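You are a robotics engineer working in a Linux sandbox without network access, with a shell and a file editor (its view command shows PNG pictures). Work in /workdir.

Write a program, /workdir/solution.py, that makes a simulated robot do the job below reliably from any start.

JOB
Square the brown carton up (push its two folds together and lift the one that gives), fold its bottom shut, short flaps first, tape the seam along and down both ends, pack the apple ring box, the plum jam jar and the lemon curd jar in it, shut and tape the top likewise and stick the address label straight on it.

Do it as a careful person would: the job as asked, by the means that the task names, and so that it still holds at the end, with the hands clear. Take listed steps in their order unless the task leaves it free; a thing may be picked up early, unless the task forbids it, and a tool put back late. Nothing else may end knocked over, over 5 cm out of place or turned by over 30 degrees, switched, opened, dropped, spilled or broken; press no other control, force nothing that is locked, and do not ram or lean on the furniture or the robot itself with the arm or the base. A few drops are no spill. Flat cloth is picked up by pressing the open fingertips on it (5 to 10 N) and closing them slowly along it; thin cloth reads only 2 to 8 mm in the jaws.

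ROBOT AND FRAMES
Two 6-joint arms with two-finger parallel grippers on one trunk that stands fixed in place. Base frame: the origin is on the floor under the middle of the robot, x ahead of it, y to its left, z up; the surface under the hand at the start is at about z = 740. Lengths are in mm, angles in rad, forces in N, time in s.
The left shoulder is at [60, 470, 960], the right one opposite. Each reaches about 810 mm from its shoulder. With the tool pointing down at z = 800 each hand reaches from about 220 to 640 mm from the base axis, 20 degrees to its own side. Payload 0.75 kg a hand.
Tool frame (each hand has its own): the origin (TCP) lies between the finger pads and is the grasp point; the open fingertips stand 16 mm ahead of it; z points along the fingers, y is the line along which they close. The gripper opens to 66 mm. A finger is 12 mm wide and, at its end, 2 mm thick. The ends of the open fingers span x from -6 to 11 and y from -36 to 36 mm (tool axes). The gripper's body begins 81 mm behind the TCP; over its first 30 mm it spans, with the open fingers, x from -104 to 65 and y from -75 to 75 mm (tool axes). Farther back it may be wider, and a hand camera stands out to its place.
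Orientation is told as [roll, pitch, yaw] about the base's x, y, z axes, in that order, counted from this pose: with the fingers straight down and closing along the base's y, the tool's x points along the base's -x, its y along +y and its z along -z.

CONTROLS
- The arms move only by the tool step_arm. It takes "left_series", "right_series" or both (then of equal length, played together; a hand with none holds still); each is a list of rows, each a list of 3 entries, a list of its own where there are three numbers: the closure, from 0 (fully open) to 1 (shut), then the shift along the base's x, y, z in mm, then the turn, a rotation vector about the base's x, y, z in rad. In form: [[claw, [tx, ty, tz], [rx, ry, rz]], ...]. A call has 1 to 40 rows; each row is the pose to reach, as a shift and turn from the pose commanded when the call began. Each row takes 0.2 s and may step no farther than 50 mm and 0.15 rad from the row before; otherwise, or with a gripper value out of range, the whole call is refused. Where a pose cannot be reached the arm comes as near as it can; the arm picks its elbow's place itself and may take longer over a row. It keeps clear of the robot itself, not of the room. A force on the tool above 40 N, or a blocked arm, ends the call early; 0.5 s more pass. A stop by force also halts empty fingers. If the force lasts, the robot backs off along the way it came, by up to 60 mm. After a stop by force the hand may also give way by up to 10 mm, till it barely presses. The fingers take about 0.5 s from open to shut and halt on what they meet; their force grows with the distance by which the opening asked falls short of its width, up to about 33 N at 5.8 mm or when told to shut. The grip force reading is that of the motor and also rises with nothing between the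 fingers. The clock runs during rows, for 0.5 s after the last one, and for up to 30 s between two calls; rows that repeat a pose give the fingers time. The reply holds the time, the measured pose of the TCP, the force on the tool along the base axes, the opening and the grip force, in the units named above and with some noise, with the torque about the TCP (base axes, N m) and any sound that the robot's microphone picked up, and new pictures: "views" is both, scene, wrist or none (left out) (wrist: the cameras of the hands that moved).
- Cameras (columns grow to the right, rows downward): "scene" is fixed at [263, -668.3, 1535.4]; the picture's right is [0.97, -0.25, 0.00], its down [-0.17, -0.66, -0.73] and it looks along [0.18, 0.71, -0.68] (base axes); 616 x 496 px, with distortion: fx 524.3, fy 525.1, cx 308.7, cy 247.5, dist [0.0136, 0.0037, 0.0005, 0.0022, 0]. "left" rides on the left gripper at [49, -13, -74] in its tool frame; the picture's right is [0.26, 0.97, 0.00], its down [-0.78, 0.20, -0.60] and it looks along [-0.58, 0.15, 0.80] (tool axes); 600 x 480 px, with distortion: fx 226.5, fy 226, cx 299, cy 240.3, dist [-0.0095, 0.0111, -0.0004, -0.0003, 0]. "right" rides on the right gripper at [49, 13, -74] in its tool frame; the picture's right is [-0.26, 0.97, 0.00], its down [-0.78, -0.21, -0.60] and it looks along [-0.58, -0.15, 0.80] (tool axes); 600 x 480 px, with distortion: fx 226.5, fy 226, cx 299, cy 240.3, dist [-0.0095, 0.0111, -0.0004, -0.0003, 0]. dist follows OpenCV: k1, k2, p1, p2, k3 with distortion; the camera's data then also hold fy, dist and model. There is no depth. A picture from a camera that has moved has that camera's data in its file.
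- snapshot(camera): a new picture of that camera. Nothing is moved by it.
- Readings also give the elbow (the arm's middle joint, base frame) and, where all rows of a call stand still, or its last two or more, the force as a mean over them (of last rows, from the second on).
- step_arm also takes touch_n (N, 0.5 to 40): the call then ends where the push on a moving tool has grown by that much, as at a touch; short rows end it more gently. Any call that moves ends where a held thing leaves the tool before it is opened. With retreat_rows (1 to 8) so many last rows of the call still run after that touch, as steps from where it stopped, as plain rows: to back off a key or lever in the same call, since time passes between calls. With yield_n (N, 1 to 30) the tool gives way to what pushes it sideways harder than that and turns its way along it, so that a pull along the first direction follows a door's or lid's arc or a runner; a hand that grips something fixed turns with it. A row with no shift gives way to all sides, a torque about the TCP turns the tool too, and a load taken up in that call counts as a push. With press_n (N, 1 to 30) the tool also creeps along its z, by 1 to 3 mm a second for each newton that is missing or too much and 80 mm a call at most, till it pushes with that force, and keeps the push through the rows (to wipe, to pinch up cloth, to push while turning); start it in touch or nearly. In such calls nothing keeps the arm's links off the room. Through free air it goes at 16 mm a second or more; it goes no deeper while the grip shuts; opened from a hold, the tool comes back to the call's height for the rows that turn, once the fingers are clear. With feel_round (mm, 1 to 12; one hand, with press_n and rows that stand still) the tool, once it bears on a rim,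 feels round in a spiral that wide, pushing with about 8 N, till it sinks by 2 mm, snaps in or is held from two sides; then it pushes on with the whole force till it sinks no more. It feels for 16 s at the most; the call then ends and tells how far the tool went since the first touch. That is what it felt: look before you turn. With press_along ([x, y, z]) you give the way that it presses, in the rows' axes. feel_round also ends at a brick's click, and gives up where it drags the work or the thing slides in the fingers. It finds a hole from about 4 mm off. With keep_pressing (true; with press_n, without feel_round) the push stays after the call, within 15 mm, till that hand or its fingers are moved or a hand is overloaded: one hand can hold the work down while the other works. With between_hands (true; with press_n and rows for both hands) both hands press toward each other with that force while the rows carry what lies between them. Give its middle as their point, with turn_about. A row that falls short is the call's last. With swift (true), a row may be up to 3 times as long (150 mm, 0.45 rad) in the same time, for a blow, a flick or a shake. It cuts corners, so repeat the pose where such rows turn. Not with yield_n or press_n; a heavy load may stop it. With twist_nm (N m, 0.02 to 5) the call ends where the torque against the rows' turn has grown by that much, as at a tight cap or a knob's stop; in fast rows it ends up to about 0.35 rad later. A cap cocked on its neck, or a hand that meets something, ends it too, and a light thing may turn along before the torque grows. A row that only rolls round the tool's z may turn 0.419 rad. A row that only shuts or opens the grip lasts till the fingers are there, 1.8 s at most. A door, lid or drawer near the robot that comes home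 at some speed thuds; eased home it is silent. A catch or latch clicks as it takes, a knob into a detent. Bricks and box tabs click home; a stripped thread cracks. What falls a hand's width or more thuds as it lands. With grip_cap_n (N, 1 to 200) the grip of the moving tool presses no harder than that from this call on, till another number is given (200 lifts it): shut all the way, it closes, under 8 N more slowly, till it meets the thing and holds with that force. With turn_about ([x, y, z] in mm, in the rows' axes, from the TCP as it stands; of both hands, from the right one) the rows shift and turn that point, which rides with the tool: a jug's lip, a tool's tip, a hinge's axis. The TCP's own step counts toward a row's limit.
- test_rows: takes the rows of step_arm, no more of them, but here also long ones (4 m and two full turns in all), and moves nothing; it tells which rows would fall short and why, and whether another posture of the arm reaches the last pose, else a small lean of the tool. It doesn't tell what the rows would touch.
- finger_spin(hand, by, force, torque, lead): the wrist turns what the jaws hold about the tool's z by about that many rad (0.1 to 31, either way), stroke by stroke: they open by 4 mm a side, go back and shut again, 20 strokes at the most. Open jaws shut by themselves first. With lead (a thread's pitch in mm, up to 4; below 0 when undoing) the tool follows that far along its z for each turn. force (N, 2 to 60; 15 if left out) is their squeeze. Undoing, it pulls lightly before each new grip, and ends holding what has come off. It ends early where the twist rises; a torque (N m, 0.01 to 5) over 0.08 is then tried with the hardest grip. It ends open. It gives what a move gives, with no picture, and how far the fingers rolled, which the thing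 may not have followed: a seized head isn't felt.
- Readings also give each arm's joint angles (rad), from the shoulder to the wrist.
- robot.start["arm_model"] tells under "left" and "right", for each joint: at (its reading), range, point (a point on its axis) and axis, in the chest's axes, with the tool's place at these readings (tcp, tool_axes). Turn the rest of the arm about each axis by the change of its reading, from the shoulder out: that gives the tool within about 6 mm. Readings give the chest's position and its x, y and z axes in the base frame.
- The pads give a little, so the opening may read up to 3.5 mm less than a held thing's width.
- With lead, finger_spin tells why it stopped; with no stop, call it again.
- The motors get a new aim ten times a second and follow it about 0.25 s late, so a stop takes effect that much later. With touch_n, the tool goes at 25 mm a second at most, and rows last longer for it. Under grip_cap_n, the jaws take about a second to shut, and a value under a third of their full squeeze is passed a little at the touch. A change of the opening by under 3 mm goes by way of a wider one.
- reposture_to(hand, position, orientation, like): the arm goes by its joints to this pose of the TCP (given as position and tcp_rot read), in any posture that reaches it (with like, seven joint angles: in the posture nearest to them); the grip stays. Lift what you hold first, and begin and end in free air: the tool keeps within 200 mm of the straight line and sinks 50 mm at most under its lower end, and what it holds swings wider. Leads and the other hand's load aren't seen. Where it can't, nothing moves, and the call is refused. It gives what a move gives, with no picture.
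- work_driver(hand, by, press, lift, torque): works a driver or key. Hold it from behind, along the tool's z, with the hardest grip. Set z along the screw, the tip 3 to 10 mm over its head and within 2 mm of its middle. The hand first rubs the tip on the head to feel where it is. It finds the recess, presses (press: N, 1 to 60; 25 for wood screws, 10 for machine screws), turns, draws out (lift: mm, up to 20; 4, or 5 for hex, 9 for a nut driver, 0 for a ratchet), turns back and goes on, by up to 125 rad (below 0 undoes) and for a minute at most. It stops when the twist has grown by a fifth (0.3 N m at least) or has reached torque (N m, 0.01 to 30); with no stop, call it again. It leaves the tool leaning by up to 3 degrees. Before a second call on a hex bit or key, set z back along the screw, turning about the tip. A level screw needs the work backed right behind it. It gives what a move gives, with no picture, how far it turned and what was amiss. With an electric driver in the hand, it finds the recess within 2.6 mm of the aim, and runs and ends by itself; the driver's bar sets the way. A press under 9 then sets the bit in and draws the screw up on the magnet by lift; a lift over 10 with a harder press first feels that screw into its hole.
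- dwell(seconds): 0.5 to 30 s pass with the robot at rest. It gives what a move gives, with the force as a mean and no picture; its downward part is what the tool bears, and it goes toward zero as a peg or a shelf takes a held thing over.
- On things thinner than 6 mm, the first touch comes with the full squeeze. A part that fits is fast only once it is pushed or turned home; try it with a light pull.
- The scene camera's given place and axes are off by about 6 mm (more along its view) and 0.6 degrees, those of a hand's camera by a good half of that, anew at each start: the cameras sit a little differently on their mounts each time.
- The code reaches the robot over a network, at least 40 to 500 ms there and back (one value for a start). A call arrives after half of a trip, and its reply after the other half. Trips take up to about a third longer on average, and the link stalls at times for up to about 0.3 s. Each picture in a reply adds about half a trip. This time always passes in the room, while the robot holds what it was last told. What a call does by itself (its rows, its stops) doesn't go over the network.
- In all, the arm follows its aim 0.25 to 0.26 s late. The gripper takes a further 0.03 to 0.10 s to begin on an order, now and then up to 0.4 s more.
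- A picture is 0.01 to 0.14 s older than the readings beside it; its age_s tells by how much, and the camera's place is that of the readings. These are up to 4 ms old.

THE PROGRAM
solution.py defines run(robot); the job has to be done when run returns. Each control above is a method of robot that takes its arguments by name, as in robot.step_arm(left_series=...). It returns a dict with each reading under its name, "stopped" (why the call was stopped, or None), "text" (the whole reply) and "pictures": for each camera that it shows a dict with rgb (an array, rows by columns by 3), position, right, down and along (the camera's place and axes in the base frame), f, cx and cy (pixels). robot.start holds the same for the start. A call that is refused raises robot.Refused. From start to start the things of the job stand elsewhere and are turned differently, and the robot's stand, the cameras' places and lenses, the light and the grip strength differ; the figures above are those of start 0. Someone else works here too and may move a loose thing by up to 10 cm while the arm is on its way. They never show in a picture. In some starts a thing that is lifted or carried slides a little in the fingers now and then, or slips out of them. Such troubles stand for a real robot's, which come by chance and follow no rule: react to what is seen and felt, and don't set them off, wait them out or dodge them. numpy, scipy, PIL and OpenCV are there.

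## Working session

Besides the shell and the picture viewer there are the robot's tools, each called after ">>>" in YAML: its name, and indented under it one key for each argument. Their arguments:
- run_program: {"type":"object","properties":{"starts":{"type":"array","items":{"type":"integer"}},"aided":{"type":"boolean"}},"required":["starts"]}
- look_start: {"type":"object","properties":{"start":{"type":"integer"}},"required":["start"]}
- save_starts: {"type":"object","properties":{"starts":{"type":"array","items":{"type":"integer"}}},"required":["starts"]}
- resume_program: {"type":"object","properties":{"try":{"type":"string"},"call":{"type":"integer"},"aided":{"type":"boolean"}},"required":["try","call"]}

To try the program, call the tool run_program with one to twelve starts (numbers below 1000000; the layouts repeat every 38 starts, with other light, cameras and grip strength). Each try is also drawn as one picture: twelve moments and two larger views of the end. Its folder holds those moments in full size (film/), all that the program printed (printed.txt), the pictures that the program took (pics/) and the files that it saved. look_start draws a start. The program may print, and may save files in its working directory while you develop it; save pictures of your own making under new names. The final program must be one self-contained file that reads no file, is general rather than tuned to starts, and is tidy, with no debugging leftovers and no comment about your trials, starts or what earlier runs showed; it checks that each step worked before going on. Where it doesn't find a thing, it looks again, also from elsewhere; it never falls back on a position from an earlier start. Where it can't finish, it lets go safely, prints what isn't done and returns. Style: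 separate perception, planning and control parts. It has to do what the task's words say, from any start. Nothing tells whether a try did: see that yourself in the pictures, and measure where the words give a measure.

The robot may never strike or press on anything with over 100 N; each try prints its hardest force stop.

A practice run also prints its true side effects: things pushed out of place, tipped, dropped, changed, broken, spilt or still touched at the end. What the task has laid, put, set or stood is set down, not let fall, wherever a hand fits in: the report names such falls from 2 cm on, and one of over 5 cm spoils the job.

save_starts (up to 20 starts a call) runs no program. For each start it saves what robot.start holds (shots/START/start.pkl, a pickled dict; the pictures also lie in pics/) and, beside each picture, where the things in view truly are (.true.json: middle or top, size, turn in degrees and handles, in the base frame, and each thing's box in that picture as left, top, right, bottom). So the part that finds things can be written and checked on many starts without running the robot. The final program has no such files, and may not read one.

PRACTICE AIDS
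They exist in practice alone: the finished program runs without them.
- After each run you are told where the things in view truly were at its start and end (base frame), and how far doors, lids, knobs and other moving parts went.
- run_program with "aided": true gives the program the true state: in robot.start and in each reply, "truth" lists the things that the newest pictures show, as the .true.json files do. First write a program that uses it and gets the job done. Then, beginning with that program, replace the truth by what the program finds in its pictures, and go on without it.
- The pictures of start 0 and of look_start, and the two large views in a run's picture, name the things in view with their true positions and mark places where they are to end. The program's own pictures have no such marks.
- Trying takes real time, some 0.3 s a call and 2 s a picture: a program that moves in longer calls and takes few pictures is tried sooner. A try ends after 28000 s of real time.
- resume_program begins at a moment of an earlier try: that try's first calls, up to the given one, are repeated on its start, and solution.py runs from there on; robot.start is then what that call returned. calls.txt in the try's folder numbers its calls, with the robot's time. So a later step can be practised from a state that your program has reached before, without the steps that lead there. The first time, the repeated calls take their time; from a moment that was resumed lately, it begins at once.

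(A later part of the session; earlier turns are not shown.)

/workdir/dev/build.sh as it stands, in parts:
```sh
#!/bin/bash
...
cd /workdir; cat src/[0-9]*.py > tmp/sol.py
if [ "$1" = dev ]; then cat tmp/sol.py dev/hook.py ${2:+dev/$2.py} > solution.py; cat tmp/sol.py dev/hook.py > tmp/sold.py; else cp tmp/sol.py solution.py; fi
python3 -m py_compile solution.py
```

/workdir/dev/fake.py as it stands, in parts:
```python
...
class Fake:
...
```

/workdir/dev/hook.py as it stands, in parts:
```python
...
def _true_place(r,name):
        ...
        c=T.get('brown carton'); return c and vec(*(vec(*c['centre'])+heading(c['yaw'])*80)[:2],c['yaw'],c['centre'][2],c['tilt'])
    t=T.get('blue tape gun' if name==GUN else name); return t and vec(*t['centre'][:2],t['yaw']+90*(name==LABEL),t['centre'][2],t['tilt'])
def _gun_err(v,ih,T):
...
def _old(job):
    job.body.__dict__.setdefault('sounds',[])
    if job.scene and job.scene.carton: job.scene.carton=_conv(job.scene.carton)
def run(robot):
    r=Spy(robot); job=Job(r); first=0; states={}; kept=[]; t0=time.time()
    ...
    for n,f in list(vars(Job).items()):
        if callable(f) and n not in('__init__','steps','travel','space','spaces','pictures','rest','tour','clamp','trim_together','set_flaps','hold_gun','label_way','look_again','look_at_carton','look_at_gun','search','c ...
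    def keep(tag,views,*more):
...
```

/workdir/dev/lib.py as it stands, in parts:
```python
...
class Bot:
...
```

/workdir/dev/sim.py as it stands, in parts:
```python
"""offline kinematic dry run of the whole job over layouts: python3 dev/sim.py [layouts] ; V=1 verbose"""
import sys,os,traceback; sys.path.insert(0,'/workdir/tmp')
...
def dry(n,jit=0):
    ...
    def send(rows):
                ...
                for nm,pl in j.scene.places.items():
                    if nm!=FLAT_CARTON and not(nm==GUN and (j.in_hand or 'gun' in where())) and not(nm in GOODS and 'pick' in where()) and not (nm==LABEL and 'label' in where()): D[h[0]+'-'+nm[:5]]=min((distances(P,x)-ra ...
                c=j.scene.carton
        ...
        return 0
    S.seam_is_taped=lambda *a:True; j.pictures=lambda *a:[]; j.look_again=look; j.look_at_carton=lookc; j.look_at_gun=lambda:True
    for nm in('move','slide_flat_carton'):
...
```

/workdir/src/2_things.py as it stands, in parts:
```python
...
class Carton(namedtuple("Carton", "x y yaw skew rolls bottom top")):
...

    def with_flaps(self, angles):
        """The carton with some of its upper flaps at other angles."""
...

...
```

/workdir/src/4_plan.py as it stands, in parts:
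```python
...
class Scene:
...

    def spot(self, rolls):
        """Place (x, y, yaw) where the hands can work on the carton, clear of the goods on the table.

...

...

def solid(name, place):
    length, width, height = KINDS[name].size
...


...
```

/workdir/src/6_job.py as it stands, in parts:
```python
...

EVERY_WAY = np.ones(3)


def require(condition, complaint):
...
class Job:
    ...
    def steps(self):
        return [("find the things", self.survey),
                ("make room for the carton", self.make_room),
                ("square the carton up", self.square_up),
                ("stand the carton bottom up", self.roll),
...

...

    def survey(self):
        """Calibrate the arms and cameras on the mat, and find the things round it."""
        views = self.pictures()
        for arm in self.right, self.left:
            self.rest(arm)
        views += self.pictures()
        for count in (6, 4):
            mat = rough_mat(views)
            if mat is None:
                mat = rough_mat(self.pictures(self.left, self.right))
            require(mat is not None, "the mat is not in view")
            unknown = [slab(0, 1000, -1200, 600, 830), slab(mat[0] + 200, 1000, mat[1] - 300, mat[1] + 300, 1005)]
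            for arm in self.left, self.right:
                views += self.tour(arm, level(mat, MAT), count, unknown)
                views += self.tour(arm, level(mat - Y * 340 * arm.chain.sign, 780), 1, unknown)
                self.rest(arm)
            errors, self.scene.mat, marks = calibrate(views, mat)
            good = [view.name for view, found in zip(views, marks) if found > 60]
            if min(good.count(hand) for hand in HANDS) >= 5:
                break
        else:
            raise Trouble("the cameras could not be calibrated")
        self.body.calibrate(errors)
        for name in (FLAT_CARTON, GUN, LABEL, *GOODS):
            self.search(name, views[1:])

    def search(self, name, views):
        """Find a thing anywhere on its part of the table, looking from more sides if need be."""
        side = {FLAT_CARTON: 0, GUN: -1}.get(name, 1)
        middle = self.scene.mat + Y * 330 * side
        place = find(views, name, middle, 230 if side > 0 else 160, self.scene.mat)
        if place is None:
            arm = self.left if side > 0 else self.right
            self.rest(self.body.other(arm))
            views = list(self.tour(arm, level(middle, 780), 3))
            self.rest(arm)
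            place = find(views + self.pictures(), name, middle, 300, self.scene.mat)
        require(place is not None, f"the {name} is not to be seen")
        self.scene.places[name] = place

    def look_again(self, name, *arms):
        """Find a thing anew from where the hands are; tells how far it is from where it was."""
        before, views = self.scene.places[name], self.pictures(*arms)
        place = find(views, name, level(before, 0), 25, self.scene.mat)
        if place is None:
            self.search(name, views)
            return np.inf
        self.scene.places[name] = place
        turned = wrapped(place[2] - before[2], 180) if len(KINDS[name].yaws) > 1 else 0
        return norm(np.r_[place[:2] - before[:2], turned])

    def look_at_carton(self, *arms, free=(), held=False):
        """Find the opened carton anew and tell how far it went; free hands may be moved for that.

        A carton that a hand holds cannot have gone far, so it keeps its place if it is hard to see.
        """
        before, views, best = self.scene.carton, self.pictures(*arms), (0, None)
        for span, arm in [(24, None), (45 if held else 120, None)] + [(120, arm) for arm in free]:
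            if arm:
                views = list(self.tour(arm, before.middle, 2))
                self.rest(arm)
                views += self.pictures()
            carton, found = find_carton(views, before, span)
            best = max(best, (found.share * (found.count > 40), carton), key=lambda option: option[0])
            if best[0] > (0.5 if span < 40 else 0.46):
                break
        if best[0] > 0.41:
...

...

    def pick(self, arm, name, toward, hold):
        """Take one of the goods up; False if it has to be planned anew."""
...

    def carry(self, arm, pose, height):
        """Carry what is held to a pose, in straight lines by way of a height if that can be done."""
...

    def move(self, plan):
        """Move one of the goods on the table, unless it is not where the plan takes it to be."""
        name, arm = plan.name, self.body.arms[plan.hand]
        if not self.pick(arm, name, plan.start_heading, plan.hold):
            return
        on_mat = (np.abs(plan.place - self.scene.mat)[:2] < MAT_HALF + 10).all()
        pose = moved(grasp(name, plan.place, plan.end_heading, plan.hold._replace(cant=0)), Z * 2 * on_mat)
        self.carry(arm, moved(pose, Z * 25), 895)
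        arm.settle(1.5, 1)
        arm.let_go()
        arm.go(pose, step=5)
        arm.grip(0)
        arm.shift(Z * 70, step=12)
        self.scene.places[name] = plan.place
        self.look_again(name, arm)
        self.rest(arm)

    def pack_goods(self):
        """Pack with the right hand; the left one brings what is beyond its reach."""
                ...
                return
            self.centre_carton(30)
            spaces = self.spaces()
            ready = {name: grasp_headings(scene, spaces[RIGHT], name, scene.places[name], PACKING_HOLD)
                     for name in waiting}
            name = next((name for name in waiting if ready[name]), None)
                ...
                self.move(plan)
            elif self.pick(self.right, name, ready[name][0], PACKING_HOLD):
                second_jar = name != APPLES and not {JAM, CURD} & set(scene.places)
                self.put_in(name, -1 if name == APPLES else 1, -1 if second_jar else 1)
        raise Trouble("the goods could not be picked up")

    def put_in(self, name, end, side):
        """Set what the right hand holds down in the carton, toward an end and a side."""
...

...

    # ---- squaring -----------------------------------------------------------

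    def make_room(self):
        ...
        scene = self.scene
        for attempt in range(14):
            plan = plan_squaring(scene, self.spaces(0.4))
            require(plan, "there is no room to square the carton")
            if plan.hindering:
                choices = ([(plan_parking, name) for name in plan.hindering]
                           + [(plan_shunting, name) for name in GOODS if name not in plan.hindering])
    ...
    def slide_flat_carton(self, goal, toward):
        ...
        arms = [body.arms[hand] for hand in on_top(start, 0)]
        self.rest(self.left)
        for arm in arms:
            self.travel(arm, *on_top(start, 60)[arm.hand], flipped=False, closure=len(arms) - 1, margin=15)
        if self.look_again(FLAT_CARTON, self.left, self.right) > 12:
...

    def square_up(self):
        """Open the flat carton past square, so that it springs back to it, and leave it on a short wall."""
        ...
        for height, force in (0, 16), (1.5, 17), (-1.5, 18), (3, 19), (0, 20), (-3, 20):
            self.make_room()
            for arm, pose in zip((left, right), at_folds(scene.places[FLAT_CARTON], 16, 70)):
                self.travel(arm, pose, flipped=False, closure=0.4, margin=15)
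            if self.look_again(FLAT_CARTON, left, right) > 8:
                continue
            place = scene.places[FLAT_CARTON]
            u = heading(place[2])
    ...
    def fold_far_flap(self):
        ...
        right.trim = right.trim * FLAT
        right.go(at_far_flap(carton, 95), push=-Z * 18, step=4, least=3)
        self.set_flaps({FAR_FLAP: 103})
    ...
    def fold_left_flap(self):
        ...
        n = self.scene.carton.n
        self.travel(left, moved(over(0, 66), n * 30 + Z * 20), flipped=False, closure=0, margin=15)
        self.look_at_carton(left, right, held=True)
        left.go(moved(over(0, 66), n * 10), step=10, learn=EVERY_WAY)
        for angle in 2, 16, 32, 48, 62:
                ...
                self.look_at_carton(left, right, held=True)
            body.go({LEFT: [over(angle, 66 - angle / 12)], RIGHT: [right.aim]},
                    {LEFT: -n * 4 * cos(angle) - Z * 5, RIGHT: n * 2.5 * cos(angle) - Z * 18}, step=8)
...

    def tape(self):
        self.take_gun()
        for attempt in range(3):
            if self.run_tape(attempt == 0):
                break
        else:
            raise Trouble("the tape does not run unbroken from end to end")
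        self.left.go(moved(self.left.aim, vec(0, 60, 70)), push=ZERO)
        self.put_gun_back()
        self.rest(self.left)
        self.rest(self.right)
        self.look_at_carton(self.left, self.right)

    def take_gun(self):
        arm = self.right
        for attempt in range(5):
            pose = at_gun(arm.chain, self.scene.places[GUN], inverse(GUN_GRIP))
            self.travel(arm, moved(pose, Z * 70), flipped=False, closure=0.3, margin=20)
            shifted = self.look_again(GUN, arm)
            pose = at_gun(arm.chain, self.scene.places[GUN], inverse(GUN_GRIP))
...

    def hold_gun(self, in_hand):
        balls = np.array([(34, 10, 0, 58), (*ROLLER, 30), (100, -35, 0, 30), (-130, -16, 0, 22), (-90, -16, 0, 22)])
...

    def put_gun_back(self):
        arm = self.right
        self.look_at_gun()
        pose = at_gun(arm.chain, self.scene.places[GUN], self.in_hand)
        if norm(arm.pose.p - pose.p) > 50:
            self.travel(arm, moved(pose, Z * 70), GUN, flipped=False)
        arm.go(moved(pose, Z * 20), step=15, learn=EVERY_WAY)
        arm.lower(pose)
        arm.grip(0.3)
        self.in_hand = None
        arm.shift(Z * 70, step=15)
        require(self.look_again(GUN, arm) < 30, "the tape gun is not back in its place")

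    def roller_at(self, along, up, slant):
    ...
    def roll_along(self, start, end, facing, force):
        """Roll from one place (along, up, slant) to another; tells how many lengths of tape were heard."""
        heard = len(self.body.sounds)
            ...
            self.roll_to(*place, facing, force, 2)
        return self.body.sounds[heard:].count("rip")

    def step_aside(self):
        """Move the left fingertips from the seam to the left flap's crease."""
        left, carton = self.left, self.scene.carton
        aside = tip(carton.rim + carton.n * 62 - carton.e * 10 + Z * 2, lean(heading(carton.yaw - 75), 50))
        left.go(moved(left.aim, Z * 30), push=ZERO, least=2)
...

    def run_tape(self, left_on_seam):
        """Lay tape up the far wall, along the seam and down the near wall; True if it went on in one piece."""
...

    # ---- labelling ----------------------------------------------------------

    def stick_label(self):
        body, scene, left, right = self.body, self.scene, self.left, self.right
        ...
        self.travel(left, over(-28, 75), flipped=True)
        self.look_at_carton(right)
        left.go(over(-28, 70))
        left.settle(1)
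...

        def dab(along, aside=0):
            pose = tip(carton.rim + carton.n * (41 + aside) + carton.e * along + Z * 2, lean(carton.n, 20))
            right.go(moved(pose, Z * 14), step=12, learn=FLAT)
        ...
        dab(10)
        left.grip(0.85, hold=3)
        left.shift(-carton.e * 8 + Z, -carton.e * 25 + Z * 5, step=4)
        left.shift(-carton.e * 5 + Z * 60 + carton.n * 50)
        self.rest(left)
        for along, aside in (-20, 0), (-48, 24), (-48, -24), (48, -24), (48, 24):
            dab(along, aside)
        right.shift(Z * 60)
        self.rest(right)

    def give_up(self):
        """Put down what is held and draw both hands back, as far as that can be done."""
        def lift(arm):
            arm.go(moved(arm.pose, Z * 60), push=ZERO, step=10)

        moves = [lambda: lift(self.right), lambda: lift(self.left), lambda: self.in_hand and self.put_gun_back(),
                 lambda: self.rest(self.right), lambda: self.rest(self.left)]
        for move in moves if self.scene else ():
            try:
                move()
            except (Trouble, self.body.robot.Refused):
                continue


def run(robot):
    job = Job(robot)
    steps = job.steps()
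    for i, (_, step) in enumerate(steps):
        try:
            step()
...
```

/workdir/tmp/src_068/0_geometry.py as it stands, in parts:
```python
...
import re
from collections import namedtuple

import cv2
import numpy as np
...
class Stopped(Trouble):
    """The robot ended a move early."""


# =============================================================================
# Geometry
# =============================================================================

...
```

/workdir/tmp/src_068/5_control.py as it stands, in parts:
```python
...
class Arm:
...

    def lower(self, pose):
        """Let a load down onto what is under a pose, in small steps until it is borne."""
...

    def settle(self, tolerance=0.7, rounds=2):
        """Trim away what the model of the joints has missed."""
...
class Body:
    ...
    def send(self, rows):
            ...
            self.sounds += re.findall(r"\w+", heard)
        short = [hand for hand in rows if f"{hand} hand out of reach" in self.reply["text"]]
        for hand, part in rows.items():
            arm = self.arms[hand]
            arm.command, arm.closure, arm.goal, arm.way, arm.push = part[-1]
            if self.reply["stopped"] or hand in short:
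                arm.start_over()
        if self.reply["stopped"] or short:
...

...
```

```bash
cd /workdir && cat > tmp/ed.py <<'E'
def sub(path,*pairs):
    s=open(path).read()
    for a,b in pairs:
        assert s.count(a)==1,(s.count(a),a)
        s=s.replace(a,b)
    open(path,'w').write(s)
def cut(path,start,end,new):
    s=open(path).read(); a=s.index(start); b=s.index(end,a); open(path,'w').write(s[:a]+new+s[b:])
G,V,T,R,P,C,J=['/workdir/src/'+n+'.py' for n in('0_geometry','1_view','2_things','3_route','4_plan','5_control','6_job')]
E
cd tmp && python3 - <<'E'
from ed import *
cut(J,'    def survey(self):','    def search(self','''    def survey(self):
        """Calibrate the arms and cameras on the mat, and find the things round it."""
        first = self.pictures()
        mat = rough_mat(first)
        if mat is None:
            mat = rough_mat(self.pictures(self.left, self.right))
        require(mat is not None, "the mat is not in view")
        self.scene, views = Scene(mat), []
        unknown = [slab(0, 1000, -1200, 600, 830), slab(mat[0] + 200, 1000, mat[1] - 300, mat[1] + 300, 1005)]
        self.rest(self.right)
        for count in (6, 4):
            for arm in self.left, self.right:
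                views += self.tour(arm, level(self.scene.mat, MAT), count, unknown)
                views += self.tour(arm, level(self.scene.mat - Y * 340 * arm.chain.sign, 780), 1, unknown)
                self.rest(arm)
            views += self.pictures(self.left, self.right)
            errors, self.scene.mat, marks = calibrate(views + first, rough_mat(views + first))
            good = [view.name for view, found in zip(views, marks) if found > 60]
            if min(good.count(hand) for hand in HANDS) >= 5:
                break
        else:
            raise Trouble("the cameras could not be calibrated")
        self.body.calibrate(errors)
        for name in (FLAT_CARTON, GUN, LABEL, *GOODS):
            self.search(name, views)

    def find_anywhere(self, name, views, spare=0):
        middle, half = self.scene.region(name)
        return find(views, name, middle, half + spare, self.scene.mat)

''')
cut(J,'    def search(self','    def look_at_carton','''    def search(self, name, views):
        """Find a thing anywhere on its part of the table, looking from more sides if need be."""
        place = self.find_anywhere(name, views)
        arm = self.right if name in (FLAT_CARTON, GUN) else self.left
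        for count in 3, 5:
            if place is None:
                self.rest(self.body.other(arm))
                views = list(self.tour(arm, level(self.scene.region(name)[0], 780), count))
                self.rest(arm)
                place = self.find_anywhere(name, views + self.pictures(), 100)
        require(place is not None, f"the {name} is not to be seen")
        self.scene.places[name] = place

    def find_near(self, name, views, half=25):
        return find(views, name, level(self.scene.places[name], 0), half, self.scene.mat)

    def look_again(self, name, *arms):
        """Find a thing anew from where the hands are; tells how far it is from where it was."""
        before, views = self.scene.places[name], self.pictures(*arms)
        place = self.find_near(name, views)
        if place is None:
            self.search(name, views)
            return np.inf
        self.scene.places[name] = place
        return gone(name, before, place)

    def has_moved(self, name, *arms):
        """A last look before the fingers come down: whether the thing shows at another place."""
        before, place = self.scene.places[name], self.find_near(name, self.pictures(*arms), 50)
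        if place is None or gone(name, before, place) < 10:
            return False
        self.scene.places[name] = place
        return True

    def look_round(self):
        """Note the things that show at another place than before."""
        views = self.pictures(self.left, self.right)
        for name, before in list(self.scene.places.items()):
            place = self.find_near(name, views)
            if place is None:
                place = self.find_near(name, views, 110)
            if place is not None and gone(name, before, place) > 15:
                self.scene.places[name] = place

''')
cut(J,'    def pick(self','    def carry(self','''    def transfer(self, arm, name, toward, hold, set_down):
        """Take one of the goods up and have it set down; if it is missed or lost, find it anew."""
        place = self.scene.places[name]
        self.rest(self.body.other(arm))
        self.travel(arm, moved(grasp(name, place, toward, hold), Z * 70), flipped=False, closure=0, margin=20)
        if self.look_again(name, arm) > 12:
            return
        place = self.scene.places[name]
        if name == APPLES:
            toward += wrapped(place[2] - toward, 180)
        pose = grasp(name, place, toward, hold)
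        arm.go(moved(pose, Z * 30), step=14)
        arm.settle(1)
        if self.has_moved(name, arm):
            return arm.shift(Z * 40)
        thing = solid(name, place)
        along = [-32, 0, 32] if name == APPLES else [0]
        balls = [[*(thing.centre + thing.R[:, 0] * s - pose.p) @ pose.R, 44] for s in along]
        with suppress(Stopped):
            arm.go(pose, step=6)
            arm.grip(1)
            arm.carry(0.15, (thing.centre - pose.p) @ pose.R, balls, ZERO)
            self.taken = arm, pose
            arm.go(moved(pose, Z * 30), step=8)
        del self.scene.places[name]
        for attempt in range(4):
            if not (self.taken and 40 < arm.gap < 56):
                break
            require(attempt < 3, f"the {name} cannot be set down")
            try:
                return set_down()
            except Stopped:
                if self.taken is None:
                    raise
                arm.grip(1)
        self.release(arm, 0)
        arm.shift(Z * 40)
        if not (self.scene.carton and self.scene.carton.is_under(arm.pose.p)):
            self.scene.places[name] = place
            self.look_again(name, arm)

    def release(self, arm, closure, **options):
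        self.taken = None
        arm.let_go()
        arm.grip(closure, **options)

''')
cut(J,'    def move(self, plan)','    def pack_goods','''    def move(self, plan):
        """Move one of the goods on the table, unless it is not where the plan takes it to be."""
        def set_down():
            self.carry(arm, moved(pose, Z * 35), 905)
            arm.settle(1.5, 1)
            arm.lower(pose, 22)
            self.release(arm, 0)
            arm.shift(Z * 70, step=12)
            self.scene.places[name] = plan.place
            self.look_again(name, arm)

        name, arm = plan.name, self.body.arms[plan.hand]
        on_mat = (np.abs(plan.place - self.scene.mat)[:2] < MAT_HALF + 10).all()
        pose = moved(grasp(name, plan.place, plan.end_heading, plan.hold._replace(cant=0)), Z * 2 * on_mat)
        self.transfer(arm, name, plan.start_heading, plan.hold, set_down)
        self.rest(arm)

''')
sub(J,('''            self.centre_carton(30)
            spaces = self.spaces()
''','''            self.centre_carton(30)
            self.look_round()
            spaces = self.spaces()
'''),
('''            elif self.pick(self.right, name, ready[name][0], PACKING_HOLD):
                second_jar = name != APPLES and not {JAM, CURD} & set(scene.places)
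                self.put_in(name, -1 if name == APPLES else 1, -1 if second_jar else 1)
''','''            else:
                self.transfer(self.right, name, ready[name][0], PACKING_HOLD, lambda: self.put_in(name))
'''))
cut(J,'    def put_in(self','    # ---- squaring','''    def put_in(self, name):
        """Set what the right hand holds down in the carton: the box at the near end, the jars at the far one."""
        def over(inward, height):
            return in_carton(self.scene.carton, name, -1 if name == APPLES else 1, -1 if second_jar else 1,
                             inward, height)

        arm, second_jar = self.right, name != APPLES and not {JAM, CURD} & set(self.scene.places)
        self.carry(arm, over(20, 205), 1015)
        if self.look_at_carton(self.left, arm) > 1:
            arm.go(over(20, 205))
        arm.settle(1.5, 1)
        arm.go(over(12, 60), step=14)
        arm.go(over(2, 24), step=8)
        if arm.gap < 40:
            raise Stopped(f"the {name} slipped out")
        with suppress(Stopped):
            arm.go(over(0, 15), step=5)
            arm.let_go()
            arm.go(over(0, -2), step=4)
        self.release(arm, 0, hold=2, least=4)
        arm.go(over(4, 30), step=6)
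        arm.go(over(19, 150), step=15)
        arm.shift(Z * 30)

''')
sub(J,('''        for attempt in range(14):
            plan = plan_squaring''','''        for attempt in range(14):
            self.rest(self.left)
            self.rest(self.right)
            self.look_round()
            plan = plan_squaring'''),
('''        self.rest(self.left)
        for arm in arms:
            self.travel(arm, *on_top''','''        for arm in arms:
            self.travel(arm, *on_top'''),
('''        self.transfer(arm, name, plan.start_heading, plan.hold, set_down)
        self.rest(arm)
''','''        self.transfer(arm, name, plan.start_heading, plan.hold, set_down)
        self.rest(arm)
'''),
('''            self.make_room()
            for arm, pose in zip((left, right), at_folds(scene.places[FLAT_CARTON], 16, 70)):
                self.travel(arm, pose, flipped=False, closure=0.4, margin=15)
            if self.look_again(FLAT_CARTON, left, right) > 8:
                continue
''','''            self.reach_for_folds()
'''),
('''    def square_up(self):''','''    def reach_for_folds(self):
        for attempt in range(5):
            self.make_room()
            for arm, pose in zip((self.left, self.right), at_folds(self.scene.places[FLAT_CARTON], 16, 70)):
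                self.travel(arm, pose, flipped=False, closure=0.4, margin=15)
            if self.look_again(FLAT_CARTON, self.left, self.right) < 8:
                return
        raise Trouble("the flat carton does not stay in its place")

    def square_up(self):'''),
('''                ("make room for the carton", self.make_room),
''','''                ("make room for the carton", self.make_room),
'''))
sub(P,('''    def spot(self, rolls):''','''    def region(self, name):
        """The middle and the half width of the part of the table where a thing belongs."""
        side = {FLAT_CARTON: 0, GUN: -1}.get(name, 1)
        return self.mat + Y * 330 * side, 230 if side > 0 else 160

    def spot(self, rolls):'''),
('''def solid(name, place):''','''def gone(name, before, after):
    """How far a thing has gone from one place to another; a degree counts as a millimetre."""
    turned = wrapped(after[2] - before[2], 180) if len(KINDS[name].yaws) > 1 else 0
    return norm(np.r_[after[:2] - before[:2], turned])


def solid(name, place):'''))
sub(T,('''    def with_flaps(self, angles):''','''    def is_under(self, point):
        return abs((point - self.middle) @ self.e) < self.LONG and abs((point - self.middle) @ self.n) < self.SHORT

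    def with_flaps(self, angles):'''))
sub(G,('from collections import namedtuple\n','from collections import namedtuple\nfrom contextlib import suppress\n'))
cut(C,'    def lower(self, pose)','    def settle','''    def lower(self, pose, height):
        """Let a load down from a height over a pose, in small steps until it is borne."""
        self.go(moved(pose, Z * height), step=5)
        sag, force = self.miss()[2], self.force[2]
        try:
            for rest in range(height - 3, -9, -3):
                self.go(moved(pose, Z * rest))
                if sag - self.miss()[2] > 3 or self.force[2] - force > 8:
                    break
        except Stopped:
            if self.pose.p[2] > pose.p[2] + height + 5:
                raise

''')
E
cd ..; grep -h -A8 "put_gun_back #" runs/068_start66/log.txt | head -12 | sed 's/l\[[^r]*r\[/r[/' | cut -c1-110;  grep -h "move:\|put_in:" runs/068_start66/log.txt | head -12 | cut -c1-130
```

```text
 > put_gun_back #283 t=546
     in hand #284 (array([2.4, 3.9, 1.8]), array([-4.3,  0.5,  4.7])) centre [-5 -2 2] roller w 1.1
       #287 put_gun_ba:2200 r[464 -573 771] m[1 0 2] F[-3 0 -1] g22
       #288 lower:1395 r[466 -572 764] m[-0 -1 -1] F[-3 1 -1] g22
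       #289 lower:1399 r[465 -570 761] m[-0 -4 -1] F[-2 1 -1] g22
       #290 lower:1399 r[466 -570 757] m[-1 -3 -1] F[-3 0 -0] g22
       #291 lower:1399 r[466 -571 756] m[-1 -2 -3] F[-2 1 1] g22
       #292 lower:1399 r[467 -571 754] m[-2 -1 -5] F[-4 0 3] g22
       #293 put_gun_ba:2202 r[468 -571 753] m[-2 -1 -3] F[-2 1 2] g46
--
 > put_gun_back #673 t=1270
     in hand #674 (array([3. , 3.9, 1.3]), array([-3.7,  0.9,  5.8])) centre [-4 -2 3] roller w 4.2
       #51 move:1776 l[340 109 781] m[-1 1 -1] F[-0 1 8] g48 r[368 -418 991] m[-1 1 1] F[-1 0 -1] g66
       #52 move:1777 l[340 109 781] m[-1 1 -1] F[1 -1 -0] g66 r[368 -418 991] m[-1 1 1] F[-1 0 0] g66
       #53 move:1778 l[339 110 847] m[0 -0 4] F[2 -1 -3] g66 r[368 -418 991] m[-1 1 1] F[-1 0 0] g66
       #69 move:1776 l[598 56 796] m[-1 4 -7] F[2 -2 8] g48 r[368 -418 991] m[-1 1 1] F[-1 0 -1] g66
       #70 move:1777 l[597 56 796] m[-1 3 -8] F[-5 5 -0] g66 r[368 -418 991] m[-1 1 1] F[-1 -0 0] g66
       #71 move:1778 l[593 58 850] m[3 1 8] F[2 -0 -3] g66 r[368 -418 991] m[-1 1 1] F[0 0 1] g66
       #362 move:1776 l[311 55 783] m[-1 1 -3] F[-0 4 9] g48 r[366 -416 994] m[1 -1 -2] F[2 -1 -1] g65
       #363 move:1777 l[311 55 783] m[-1 1 -3] F[-1 2 0] g66 r[365 -416 994] m[2 -1 -2] F[1 -0 -1] g65
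       #364 move:1778 l[311 55 847] m[-2 1 3] F[0 -0 -4] g66 r[365 -416 994] m[2 -1 -2] F[1 -1 -1] g65
       #386 put_in:1817 l[363 256 999] m[3 -0 -2] F[1 -0 -0] g66 r[361 -99 859] m[1 -2 -5] F[1 0 1] g48
       #387 put_in:1818 l[363 256 999] m[3 -0 -2] F[2 0 -0] g66 r[349 -100 815] m[1 -1 -6] F[1 0 0] g48
       #388 put_in:1820 l[363 256 999] m[3 -0 -2] F[1 0 0] g66 r[348 -101 796] m[2 -0 -4] F[1 1 1] g48
```

```bash
cd /workdir/tmp && python3 - <<'E'
from ed import *
old=open('/workdir/tmp/src_068/5_control.py').read()
cut(C,'    def lower(self, pose','    def settle',old[old.index('    def lower(self, pose'):old.index('    def settle')])
sub(G,('''    """The robot ended a move early."""
''','''    """The robot ended a move early."""


class Slipped(Trouble):
    """What a hand should hold is not in it."""
'''))
sub(C,('''        short = [hand for hand in rows if f"{hand} hand out of reach" in self.reply["text"]]
        for hand, part in rows.items():
            arm = self.arms[hand]
            arm.command, arm.closure, arm.goal, arm.way, arm.push = part[-1]
            if self.reply["stopped"] or hand in short:
                arm.start_over()
        if self.reply["stopped"] or short:
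            raise Stopped(self.reply["stopped"] or f"the {short[0]} hand fell short")
''','''        stopped = self.reply["stopped"]
        short = [hand for hand in rows if f"{hand} hand out of reach" in self.reply["text"]]
        if stopped:
            self.take(self.robot.dwell(seconds=1))
        for hand, part in rows.items():
            arm = self.arms[hand]
            arm.command, arm.closure, arm.goal, arm.way, arm.push = part[-1]
            if stopped or hand in short:
                arm.start_over()
        for arm in self.arms.values():
            if len(arm.held) and arm.gap < 10:
                arm.let_go()
                raise Slipped(f"the {arm.hand} hand has lost what it held")
        if stopped or short:
            raise Stopped(stopped or f"the {short[0]} hand fell short")
'''))
cut(J,'    def has_moved(self','    def look_at_carton','''    def shows_elsewhere(self, name, views, half=110):
        """Whether a thing is seen at another place, which is then noted; a hidden thing keeps its place."""
        place = self.find_near(name, views)
        if place is None:
            place = self.find_near(name, views, half)
        if place is None or gone(name, self.scene.places[name], place) < 12:
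            return False
        self.scene.places[name] = place
        return True

    def look_round(self):
        """Draw both hands back and see whether the things still are where they were."""
        self.rest(self.right)
        self.rest(self.left)
        views = self.pictures(self.left, self.right)
        for name in list(self.scene.places):
            self.shows_elsewhere(name, views)

''')
cut(J,'    def transfer(self','    def carry(self','''    def reach_for(self, arm, name, toward, hold):
        """Bring the open hand just over one of the goods: the pose that grips it, or None if it has moved."""
        places = self.scene.places
        self.rest(self.body.other(arm))
        self.travel(arm, moved(grasp(name, places[name], toward, hold), Z * 70), flipped=False, closure=0, margin=20)
        if self.look_again(name, arm) > 12:
            return None
        if name == APPLES:
            toward += wrapped(places[name][2] - toward, 180)
        pose = grasp(name, places[name], toward, hold)
        arm.go(moved(pose, Z * 30), step=14)
        arm.settle(1)
        if self.shows_elsewhere(name, self.pictures(arm), 50):
            arm.shift(Z * 40)
            return None
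        return pose

    def transfer(self, arm, name, toward, hold, bring):
        """Take one of the goods and set it down at the pose over which it is brought; False if that failed."""
        pose = self.reach_for(arm, name, toward, hold)
        if pose is None:
            return False
        place = self.scene.places.pop(name)
        thing = solid(name, place)
        balls = [[*(thing.centre + thing.R[:, 0] * s - pose.p) @ pose.R, 44]
                 for s in ([-32, 0, 32] if name == APPLES else [0])]
        try:
            with suppress(Stopped):
                arm.go(pose, step=6)
                arm.grip(1)
            if not 40 < arm.gap < 56:
                raise Slipped(f"the {name} is not between the fingers")
            arm.carry(0.15, (thing.centre - pose.p) @ pose.R, balls, ZERO)
            self.taken = arm, pose
            arm.go(moved(pose, Z * 30), step=8)
            self.set_down(arm, bring())
            return True
        except Slipped:
            self.taken = None
            arm.grip(0)
            arm.shift(Z * 40)
            if not (self.scene.carton and self.scene.carton.is_under(arm.pose.p)):
                self.scene.places[name] = place
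                self.look_again(name, arm)
            return False

    def set_down(self, arm, pose):
        """Let a thing down and open the hand; if it has slid in the fingers, it may land early."""
        self.taken = None
        arm.let_go()
        with suppress(Stopped):
            arm.go(pose, step=4)
        arm.grip(0, hold=2, least=4)

''')
cut(J,'    def move(self, plan)','    def pack_goods','''    def move(self, plan):
        """Move one of the goods on the table, unless it is not where the plan takes it to be."""
        def bring():
            self.carry(arm, moved(pose, Z * 30), 905)
            arm.settle(1.5, 1)
            return pose

        name, arm = plan.name, self.body.arms[plan.hand]
        on_mat = (np.abs(plan.place - self.scene.mat)[:2] < MAT_HALF + 10).all()
        pose = moved(grasp(name, plan.place, plan.end_heading, plan.hold._replace(cant=0)), Z * 2 * on_mat)
        if self.transfer(arm, name, plan.start_heading, plan.hold, bring):
            arm.shift(Z * 70, step=12)
            self.scene.places[name] = plan.place
            self.look_again(name, arm)

''')
sub(J,('''            self.centre_carton(30)
            self.look_round()
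''','''            self.look_round()
            self.centre_carton(30)
'''),
('''                self.transfer(self.right, name, ready[name][0], PACKING_HOLD, lambda: self.put_in(name))
''','''                self.put_in(name, ready[name][0])
'''),
('''            self.rest(self.left)
            self.rest(self.right)
            self.look_round()
''','''            self.look_round()
'''))
cut(J,'    def put_in(self','    # ---- squaring','''    def put_in(self, name, toward):
        """Pack one of the goods: the box at the carton's near end, the jars side by side at the far one."""
        def over(inward, height):
            return in_carton(self.scene.carton, name, end, side, inward, height)

        def bring():
            self.carry(arm, over(20, 200), 1010)
            if self.look_at_carton(self.left, arm) > 1:
                arm.go(over(20, 200))
            arm.settle(1.5, 1)
            arm.go(over(12, 60), step=14)
            arm.go(over(1, 20), step=8)
            return over(0, -2)

        arm, end = self.right, -1 if name == APPLES else 1
        side = -1 if {JAM, CURD} & set(self.scene.places) == {name} else 1
        if self.transfer(arm, name, toward, PACKING_HOLD, bring):
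            arm.go(over(4, 30), step=6)
            arm.go(over(19, 150), step=15)
            arm.shift(Z * 30)

''')
# folding
sub(J,('''        right.go(at_far_flap(carton, 95), push=-Z * 18, step=4, least=3)''','''        right.go(at_far_flap(carton, DEEP), push=-Z * 18, step=4, least=3)'''),
('EVERY_WAY = np.ones(3)\n','EVERY_WAY = np.ones(3)\nDEEP, RAD = 103, 70\n'),
('moved(over(0, 66), n * 30 + Z * 20)','moved(over(0, RAD), n * 30 + Z * 16)'),('moved(over(0, 66), n * 10)','moved(over(0, RAD), n * 10)'),
('over(angle, 66 - angle / 12)','over(angle, np.interp(angle, (16, 62), (RAD, 61)))'))
# taping
cut(J,'    def tape(self)','    def hold_gun','''    def tape(self):
        """Tape the upper seam, with a fresh grip on the gun for each try."""
        self.gun_home, taped = None, False
        for attempt in range(6):
            try:
                taped = taped or self.take_gun() and self.run_tape()
                if taped:
                    self.left.go(moved(self.left.aim, vec(0, 60, 70)), push=ZERO)
                    break
                self.put_gun_back()
            except Slipped:
                self.find_lost_gun()
        require(taped, "the tape does not run unbroken from end to end")
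        self.put_gun_back()
        self.rest(self.left)
        self.rest(self.right)
        self.look_at_carton(self.left, self.right)

''')
E
grep -n "def tape" -A22 ../src/6_job.py >/dev/null
```

```text
(no output)
```

```bash
cd /workdir/tmp && python3 - <<'E'
from ed import *
cut(J,'    def tape(self)','    def hold_gun','''    def tape(self):
        """Tape the upper seam, with a fresh grip on the gun for each try, and put the gun back."""
        arm, taped = self.right, False
        self.gun_home = None
        for attempt in range(6):
            try:
                if self.take_gun() and not taped:
                    taped = self.run_tape()
                self.put_gun_back()
                if taped:
                    break
            except Slipped:
                self.in_hand = None
                arm.grip(0.3)
                arm.shift(Z * 50)
                self.look_again(GUN, arm)
        require(taped, "the tape does not run unbroken from end to end")
        self.rest(self.left)
        self.rest(self.right)
        self.look_at_carton(self.left, self.right)

    def reach_for_gun(self):
        """Bring the open hand just over the gun's handle; tells the pose that grips it."""
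        def grip():
            return at_gun(arm.chain, self.scene.places[GUN], inverse(GUN_GRIP))

        arm = self.right
        for attempt in range(5):
            self.travel(arm, moved(grip(), Z * 70), flipped=False, closure=0.3, margin=20)
            if self.look_again(GUN, arm) < 12 and trace(arm.chain, [arm.aim, grip()], False) is not None:
                arm.go(moved(grip(), Z * 35), step=12, learn=EVERY_WAY)
                if not self.shows_elsewhere(GUN, self.pictures(arm), 50):
                    return grip()
                arm.shift(Z * 35)
        raise Trouble("the tape gun does not stay in its place")

    def take_gun(self):
        """Pick the gun up; False if it sits badly in the hand."""
        arm, pose = self.right, self.reach_for_gun()
        with suppress(Stopped):
            arm.go(pose, step=8)
            arm.settle(1)
        arm.grip(1)
        self.hold_gun(inverse(GUN_GRIP))
        arm.shift(Z * 25, step=6)
        if self.gun_home is None:
            self.gun_home = self.scene.places[GUN]
        seated = self.gun_is_seated()
        arm.shift(Z * 45, step=15)
        return seated

''')
sub(J,('''    def put_gun_back(self):
        arm = self.right
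        self.look_at_gun()
        pose = at_gun(arm.chain, self.scene.places[GUN], self.in_hand)
        if norm(arm.pose.p - pose.p) > 50:
            self.travel(arm, moved(pose, Z * 70), GUN, flipped=False)
        arm.go(moved(pose, Z * 20), step=15, learn=EVERY_WAY)
        arm.lower(pose)
''','''    def gun_is_seated(self):
        if not (15 < self.right.gap < 30 and self.look_at_gun()):
            return False
        p, R = inverse(self.in_hand)
        return norm(p - GUN_GRIP.p) < 12 and np.degrees(norm(spin_of(R @ GUN_GRIP.R.T))) < 13

    def put_gun_back(self):
        arm = self.right
        self.look_at_gun()
        if self.gun_home is not None:
            self.scene.places[GUN] = self.gun_home
        self.travel(arm, moved(at_gun(arm.chain, self.scene.places[GUN], self.in_hand), Z * 70), GUN, flipped=False)
        self.look_at_gun()
        pose = at_gun(arm.chain, self.scene.places[GUN], self.in_hand)
        arm.go(moved(pose, Z * 20), step=15, learn=EVERY_WAY)
        arm.lower(pose)
'''),
('''        require(self.look_again(GUN, arm) < 30, "the tape gun is not back in its place")
''','''        if self.look_again(GUN, arm) > 30:
            raise Slipped("the tape gun is not back in its place")
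'''),
('''tells how many lengths of tape were heard."""''','''tells what was heard of the tape: rips and snaps."""'''),
('''        return self.body.sounds[heard:].count("rip")''','''        return [sound for sound in self.body.sounds[heard:] if sound in ("rip", "snap")]'''),
('''                self.rest(self.body.other(arm))
                views = list(self.tour(arm, level(self.scene.region''','''                if not self.body.other(arm).push.any():
                    self.rest(self.body.other(arm))
                views = list(self.tour(arm, level(self.scene.region'''),
('''        """Move the left fingertips from the seam to the left flap's crease."""
        left, carton = self.left, self.scene.carton
''','''        """Move the left fingertips, if they still are on the seam, to the left flap's crease."""
        left, carton = self.left, self.scene.carton
        if (left.tip - carton.rim) @ carton.n > 35:
            return
'''))
cut(J,'    def run_tape(self','    # ---- labelling','''    def run_tape(self):
        """Lay tape up the far wall, along the seam and down the near wall; True if it went on in one piece."""
        arm, sounds, roll_to, roll_along = self.right, self.body.sounds, self.roll_to, self.roll_along
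        self.travel(arm, self.roller_at(145, 30, 0), GUN, flipped=False, margin=20)
        if not self.gun_is_seated():
            return False
        self.look_at_carton(self.left, arm, held=True)
        arm.go(self.roller_at(135, -50, 0), step=10, learn=EVERY_WAY)
        roll_to(126, -50, 0)
        roll_to(120.5, -50, 0, 90, 6, least=4, hold=3)
        far_wall = roll_along((120.5, -50, 0), (120.5, -4, 0), 90, 6)
        sounds.clear()
        roll_to(121, 8, 0, 90, 1, 2, least=3)
        roll_to(118, 24, -2, least=3)
        self.look_at_gun()
        roll_to(98, 22, -4, least=3)
        roll_to(98, 12, -4, 0, 10, least=3)
        if "rip" not in roll_along((98, 12, -4), (56, 12, -6), 0, 10):
            roll_to(90, 60, -4)
            return False
        self.step_aside()
        roll_along((56, 12, -6), (-94, 12, -10), 0, 10)
        roll_to(-108, 13, -22, 0, 5, 2, least=3)
        roll_to(-130, 10, -42, least=3)
        roll_to(-132, -10, -58, least=3)
        self.look_at_gun()
        roll_to(-120.5, -10, -58, -90, 6, 2, least=4)
        whole = "snap" not in sounds
        near_wall = roll_along((-120.5, -10, -58), (-120.5, -56, -59), -90, 6)
        sounds.clear()
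        for stage in (-120.5, -56, -50), (-120.5, -56, -44), (-121.5, -56, -38):
            if "snap" not in sounds:
                roll_to(*stage, -90, 6)
        roll_to(-145, -56, -46)
        arm.go(self.roller_at(-150, 50, -46), step=10)
        if not (whole and far_wall[-1:] == near_wall[:1] == ["rip"]
                and seam_is_taped(self.pictures(self.left), self.scene.carton)):
            return False
        self.left.go(moved(self.left.aim, vec(0, 60, 70)), push=ZERO)
        return True

''')
cut(J,'    def stick_label(self','        self.look_at_carton(right)','''    def take_label(self):
        """Pinch the label's free end and pull it off its feeder; tells from how far aside the hand came."""
        left, places = self.left, self.scene.places
        for attempt in range(4):
            self.rest(self.right)
            self.search(LABEL, list(self.tour(left, level(places[LABEL], 815), 1)) + self.pictures())
            plan = plan_label(self.space(left, LABEL, closure=0.6), places[LABEL])
            require(plan, "the label is out of reach")
            above, near, grip, *pulls = label_way(places[LABEL], *plan)
            self.travel(left, above, flipped=True, closure=0.6, margin=15)
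            if not self.shows_elsewhere(LABEL, self.pictures(self.right)):
                break
        else:
            raise Trouble("the label does not stay in its place")
        left.go(near, step=8)
        left.settle()
        left.go(grip, step=6)
        left.settle()
        left.grip(1)
        self.taken = left, grip
        left.go(*pulls, step=6)
        return plan[1]

    def stick_label(self):
        """Lay the label along the left top flap with the left hand and dab it down with the right one."""
        def over(along, up):
            c = scene.carton
            return label_grip(c.rim + c.n * 41 + c.e * along + Z * (2 + up), c.e, 17, aside)

        scene, left, right = self.scene, self.left, self.right
        self.centre_carton(25)
        for attempt in range(3):
            aside = self.take_label()
            self.travel(left, over(-28, 75), flipped=True)
            if self.find_near(LABEL, self.pictures(right), 110) is None:
                break
        else:
            raise Trouble("the label does not come off its feeder")
''')
sub(J,('        self.look_at_carton(right)\n','        self.look_at_carton(right, held=True)\n'),
('def dab(along, aside=0):','def dab(along, across=0):'),('carton.n * (41 + aside) + carton.e * along + Z * 2, lean(carton.n, 20))','carton.n * (41 + across) + carton.e * along + Z * 2, lean(carton.n, 20))'),
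('''        for along, aside in (-20, 0), (-48, 24), (-48, -24), (48, -24), (48, 24):
            dab(along, aside)
        right.shift(Z * 60)
        self.rest(right)
''','''        for spot in (-20, 0), (-48, 24), (-48, -24), (48, -24), (48, 24):
            dab(*spot)
        right.shift(Z * 60)
        views = list(self.tour(right, carton.rim, 1))
        self.rest(right)
        stuck = find(views + self.pictures(), STUCK_LABEL, carton.rim, 80, scene.mat)
        require(stuck is not None, "the label is not to be seen on the carton")
        require(abs(wrapped(stuck[2] - carton.yaw, 180)) < 8, "the label is not straight")
'''),
('''        left.grip(0.85, hold=3)
''','''        left.grip(0.85, hold=3)
        self.taken = None
'''))
cut(J,'    def give_up(self','def run(robot)','''    def give_up(self):
        """Put back what is held and draw both hands away, as far as that can be done."""
        def lift(arm):
            arm.go(moved(arm.pose, Z * 60), push=ZERO, step=10)

        def put_back(arm, pose):
            self.travel(arm, moved(pose, Z * 40))
            self.set_down(arm, pose)
            lift(arm)

        moves = [lambda: lift(self.right), lambda: lift(self.left),
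                 lambda: self.in_hand and self.put_gun_back(), lambda: self.taken and put_back(*self.taken),
                 lambda: self.rest(self.right), lambda: self.rest(self.left)]
        for move in moves if self.scene else ():
            with suppress(Trouble, self.body.robot.Refused):
                move()


''')
E
cd ..; python3 - <<'E'
s=open('dev/hook.py').read()
s=s.replace("    job.body.__dict__.setdefault('sounds',[])\n","    job.body.__dict__.setdefault('sounds',[]); job.__dict__.setdefault('taken',None); job.__dict__.setdefault('gun_home',None)\n")
s=s.replace("'roller_at','roll_to')","'roller_at','roll_to','find_near','find_anywhere','shows_elsewhere','reach_for','reach_for_gun','gun_is_seated','set_down')")
s=s.replace("t=T.get('blue tape gun' if name==GUN else name); return t and vec(*t['centre'][:2],t['yaw']+90*(name==LABEL)","name=LABEL if name==STUCK_LABEL else name; t=T.get('blue tape gun' if name==GUN else name); return t and vec(*t['centre'][:2],t['yaw']+90*(name==LABEL)")
open('dev/hook.py','w').write(s)
s=open('dev/sim.py').read()
s=s.replace("j.look_at_gun=lambda:True","j.look_at_gun=lambda:True; j.find_near=lambda *a:None; j.search=lambda *a:None; b.snapshot=lambda n:None; S.find=lambda *a:vec(0,0,-30)")
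s=s.replace("'pick' in where()","('transfer' in where() or 'reach_for' in where())")
open('dev/sim.py','w').write(s)
E
dev/build.sh dev x3; sed -n '60,$p' dev/sim.py; cat tmp/fs2.sh
```

```text
        setattr(j,nm,wrap(getattr(j,nm)))
    t0=time.time(); res='ok'
    for what,step in j.steps():
        if VERB: print('==',what,int(clock[0]))
        try: step()
        except Trouble as e: res='FAIL %s: %s @%s'%(what,e,'/'.join('%s:%d'%(f.name,f.lineno) for f in traceback.extract_tb(e.__traceback__) if f.lineno>JOB0)); break
    print(n,res,'t=%d pics=%d jumps=%d cpu=%d'%(*clock,r.jumps,time.time()-t0),' '.join('%s:%d@%s'%(k,*v) for k,v in low.items()),*(notes if os.environ.get('N') else ()),flush=True)
REQ=S.require
for n in list(map(int,sys.argv[1:])) or range(38): dry(n,int(os.environ.get('J',0)))
cat "$@" | sed 's/\. */ /g; s/ \(arms:-7\|l-room:2\|l-cart:-12\|.-cart:-4\|r-cart:-14\|l-cart:-29\|l-room:-1\)@[a-z_:0-9]*//g; s/ r-room:-[0-9]*@roll_to:[0-9]*//; s/pics=.*cpu=/c/; s/ [a-z]-[a-z ]*:[012]@[a-z_:0-9]*//g; s/:[0-9][0-9][0-9][0-9]//g; s/  */ /g; s/\[ /[/g; s/ \]/]/g' | cut -c1-${W:-260}
```

```bash
cd /workdir; ls; wc -l src/*.py; cat dev/x3.py; cat dev/build.sh; ls dev tmp | head -150
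```

```text
__pycache__
data
dev
pics
runs
shots
solution.py
src
start0
tmp
   220 src/0_geometry.py
   252 src/1_view.py
   358 src/2_things.py
    86 src/3_route.py
   394 src/4_plan.py
   297 src/5_control.py
   881 src/6_job.py
  2488 total
STOP=99
#!/bin/bash
# build.sh            -> final solution.py
# build.sh dev [exp]  -> with harness (and an experiment that overrides run)
cd /workdir; cat src/[0-9]*.py > tmp/sol.py
if [ "$1" = dev ]; then cat tmp/sol.py dev/hook.py ${2:+dev/$2.py} > solution.py; cat tmp/sol.py dev/hook.py > tmp/sold.py; else cp tmp/sol.py solution.py; fi
python3 -m py_compile solution.py
dev:
__pycache__
base0.py
build.sh
cal.py
cal2.py
cal3.py
cal4.py
cal_start0.pkl
e1.py
e10.py
e11.py
e2.py
e3.py
e4.py
e5.py
e6.py
e7.py
e8.py
e9.py
fake.py
gun.py
gv.py
hook.py
je.py
job.py
kin.py
lib.py
mk.sh
plan.py
sim.py
sq_ok.py
sv.py
vis.py
x1.py
x2.py
x3.py

tmp:
L
a.png
a.txt
b.png
b.txt
c.png
calt.py
counter
crop.py
cs.py
cv.py
cw.py
dbg.py
ed.py
free.py
fs.sh
fs2.sh
fv.py
g.png
g.py
gh.py
grid.py
hist.pkl
hv.py
hv2.py
hv3.py
hv4.py
lay.py
lay2.py
log.txt
m0.png
m1.png
m2.png
m3.png
mont.py
o.png
o_425,-80.txt
o_430,-55.txt
o_445,-90.txt
p61.py
r0.png
rest.py
rest2.py
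rm.py
s0.png
s1.txt
s2.txt
scan_tape.py
show.py
sol.py
sold.py
sold_old.py
src_068
st2.py
state.pkl
t1.py
t2.py
t3.py
t4.py
t5.py
tab.py
tc.py
tf.py
tg.py
top.py
tr.py
v.txt
```

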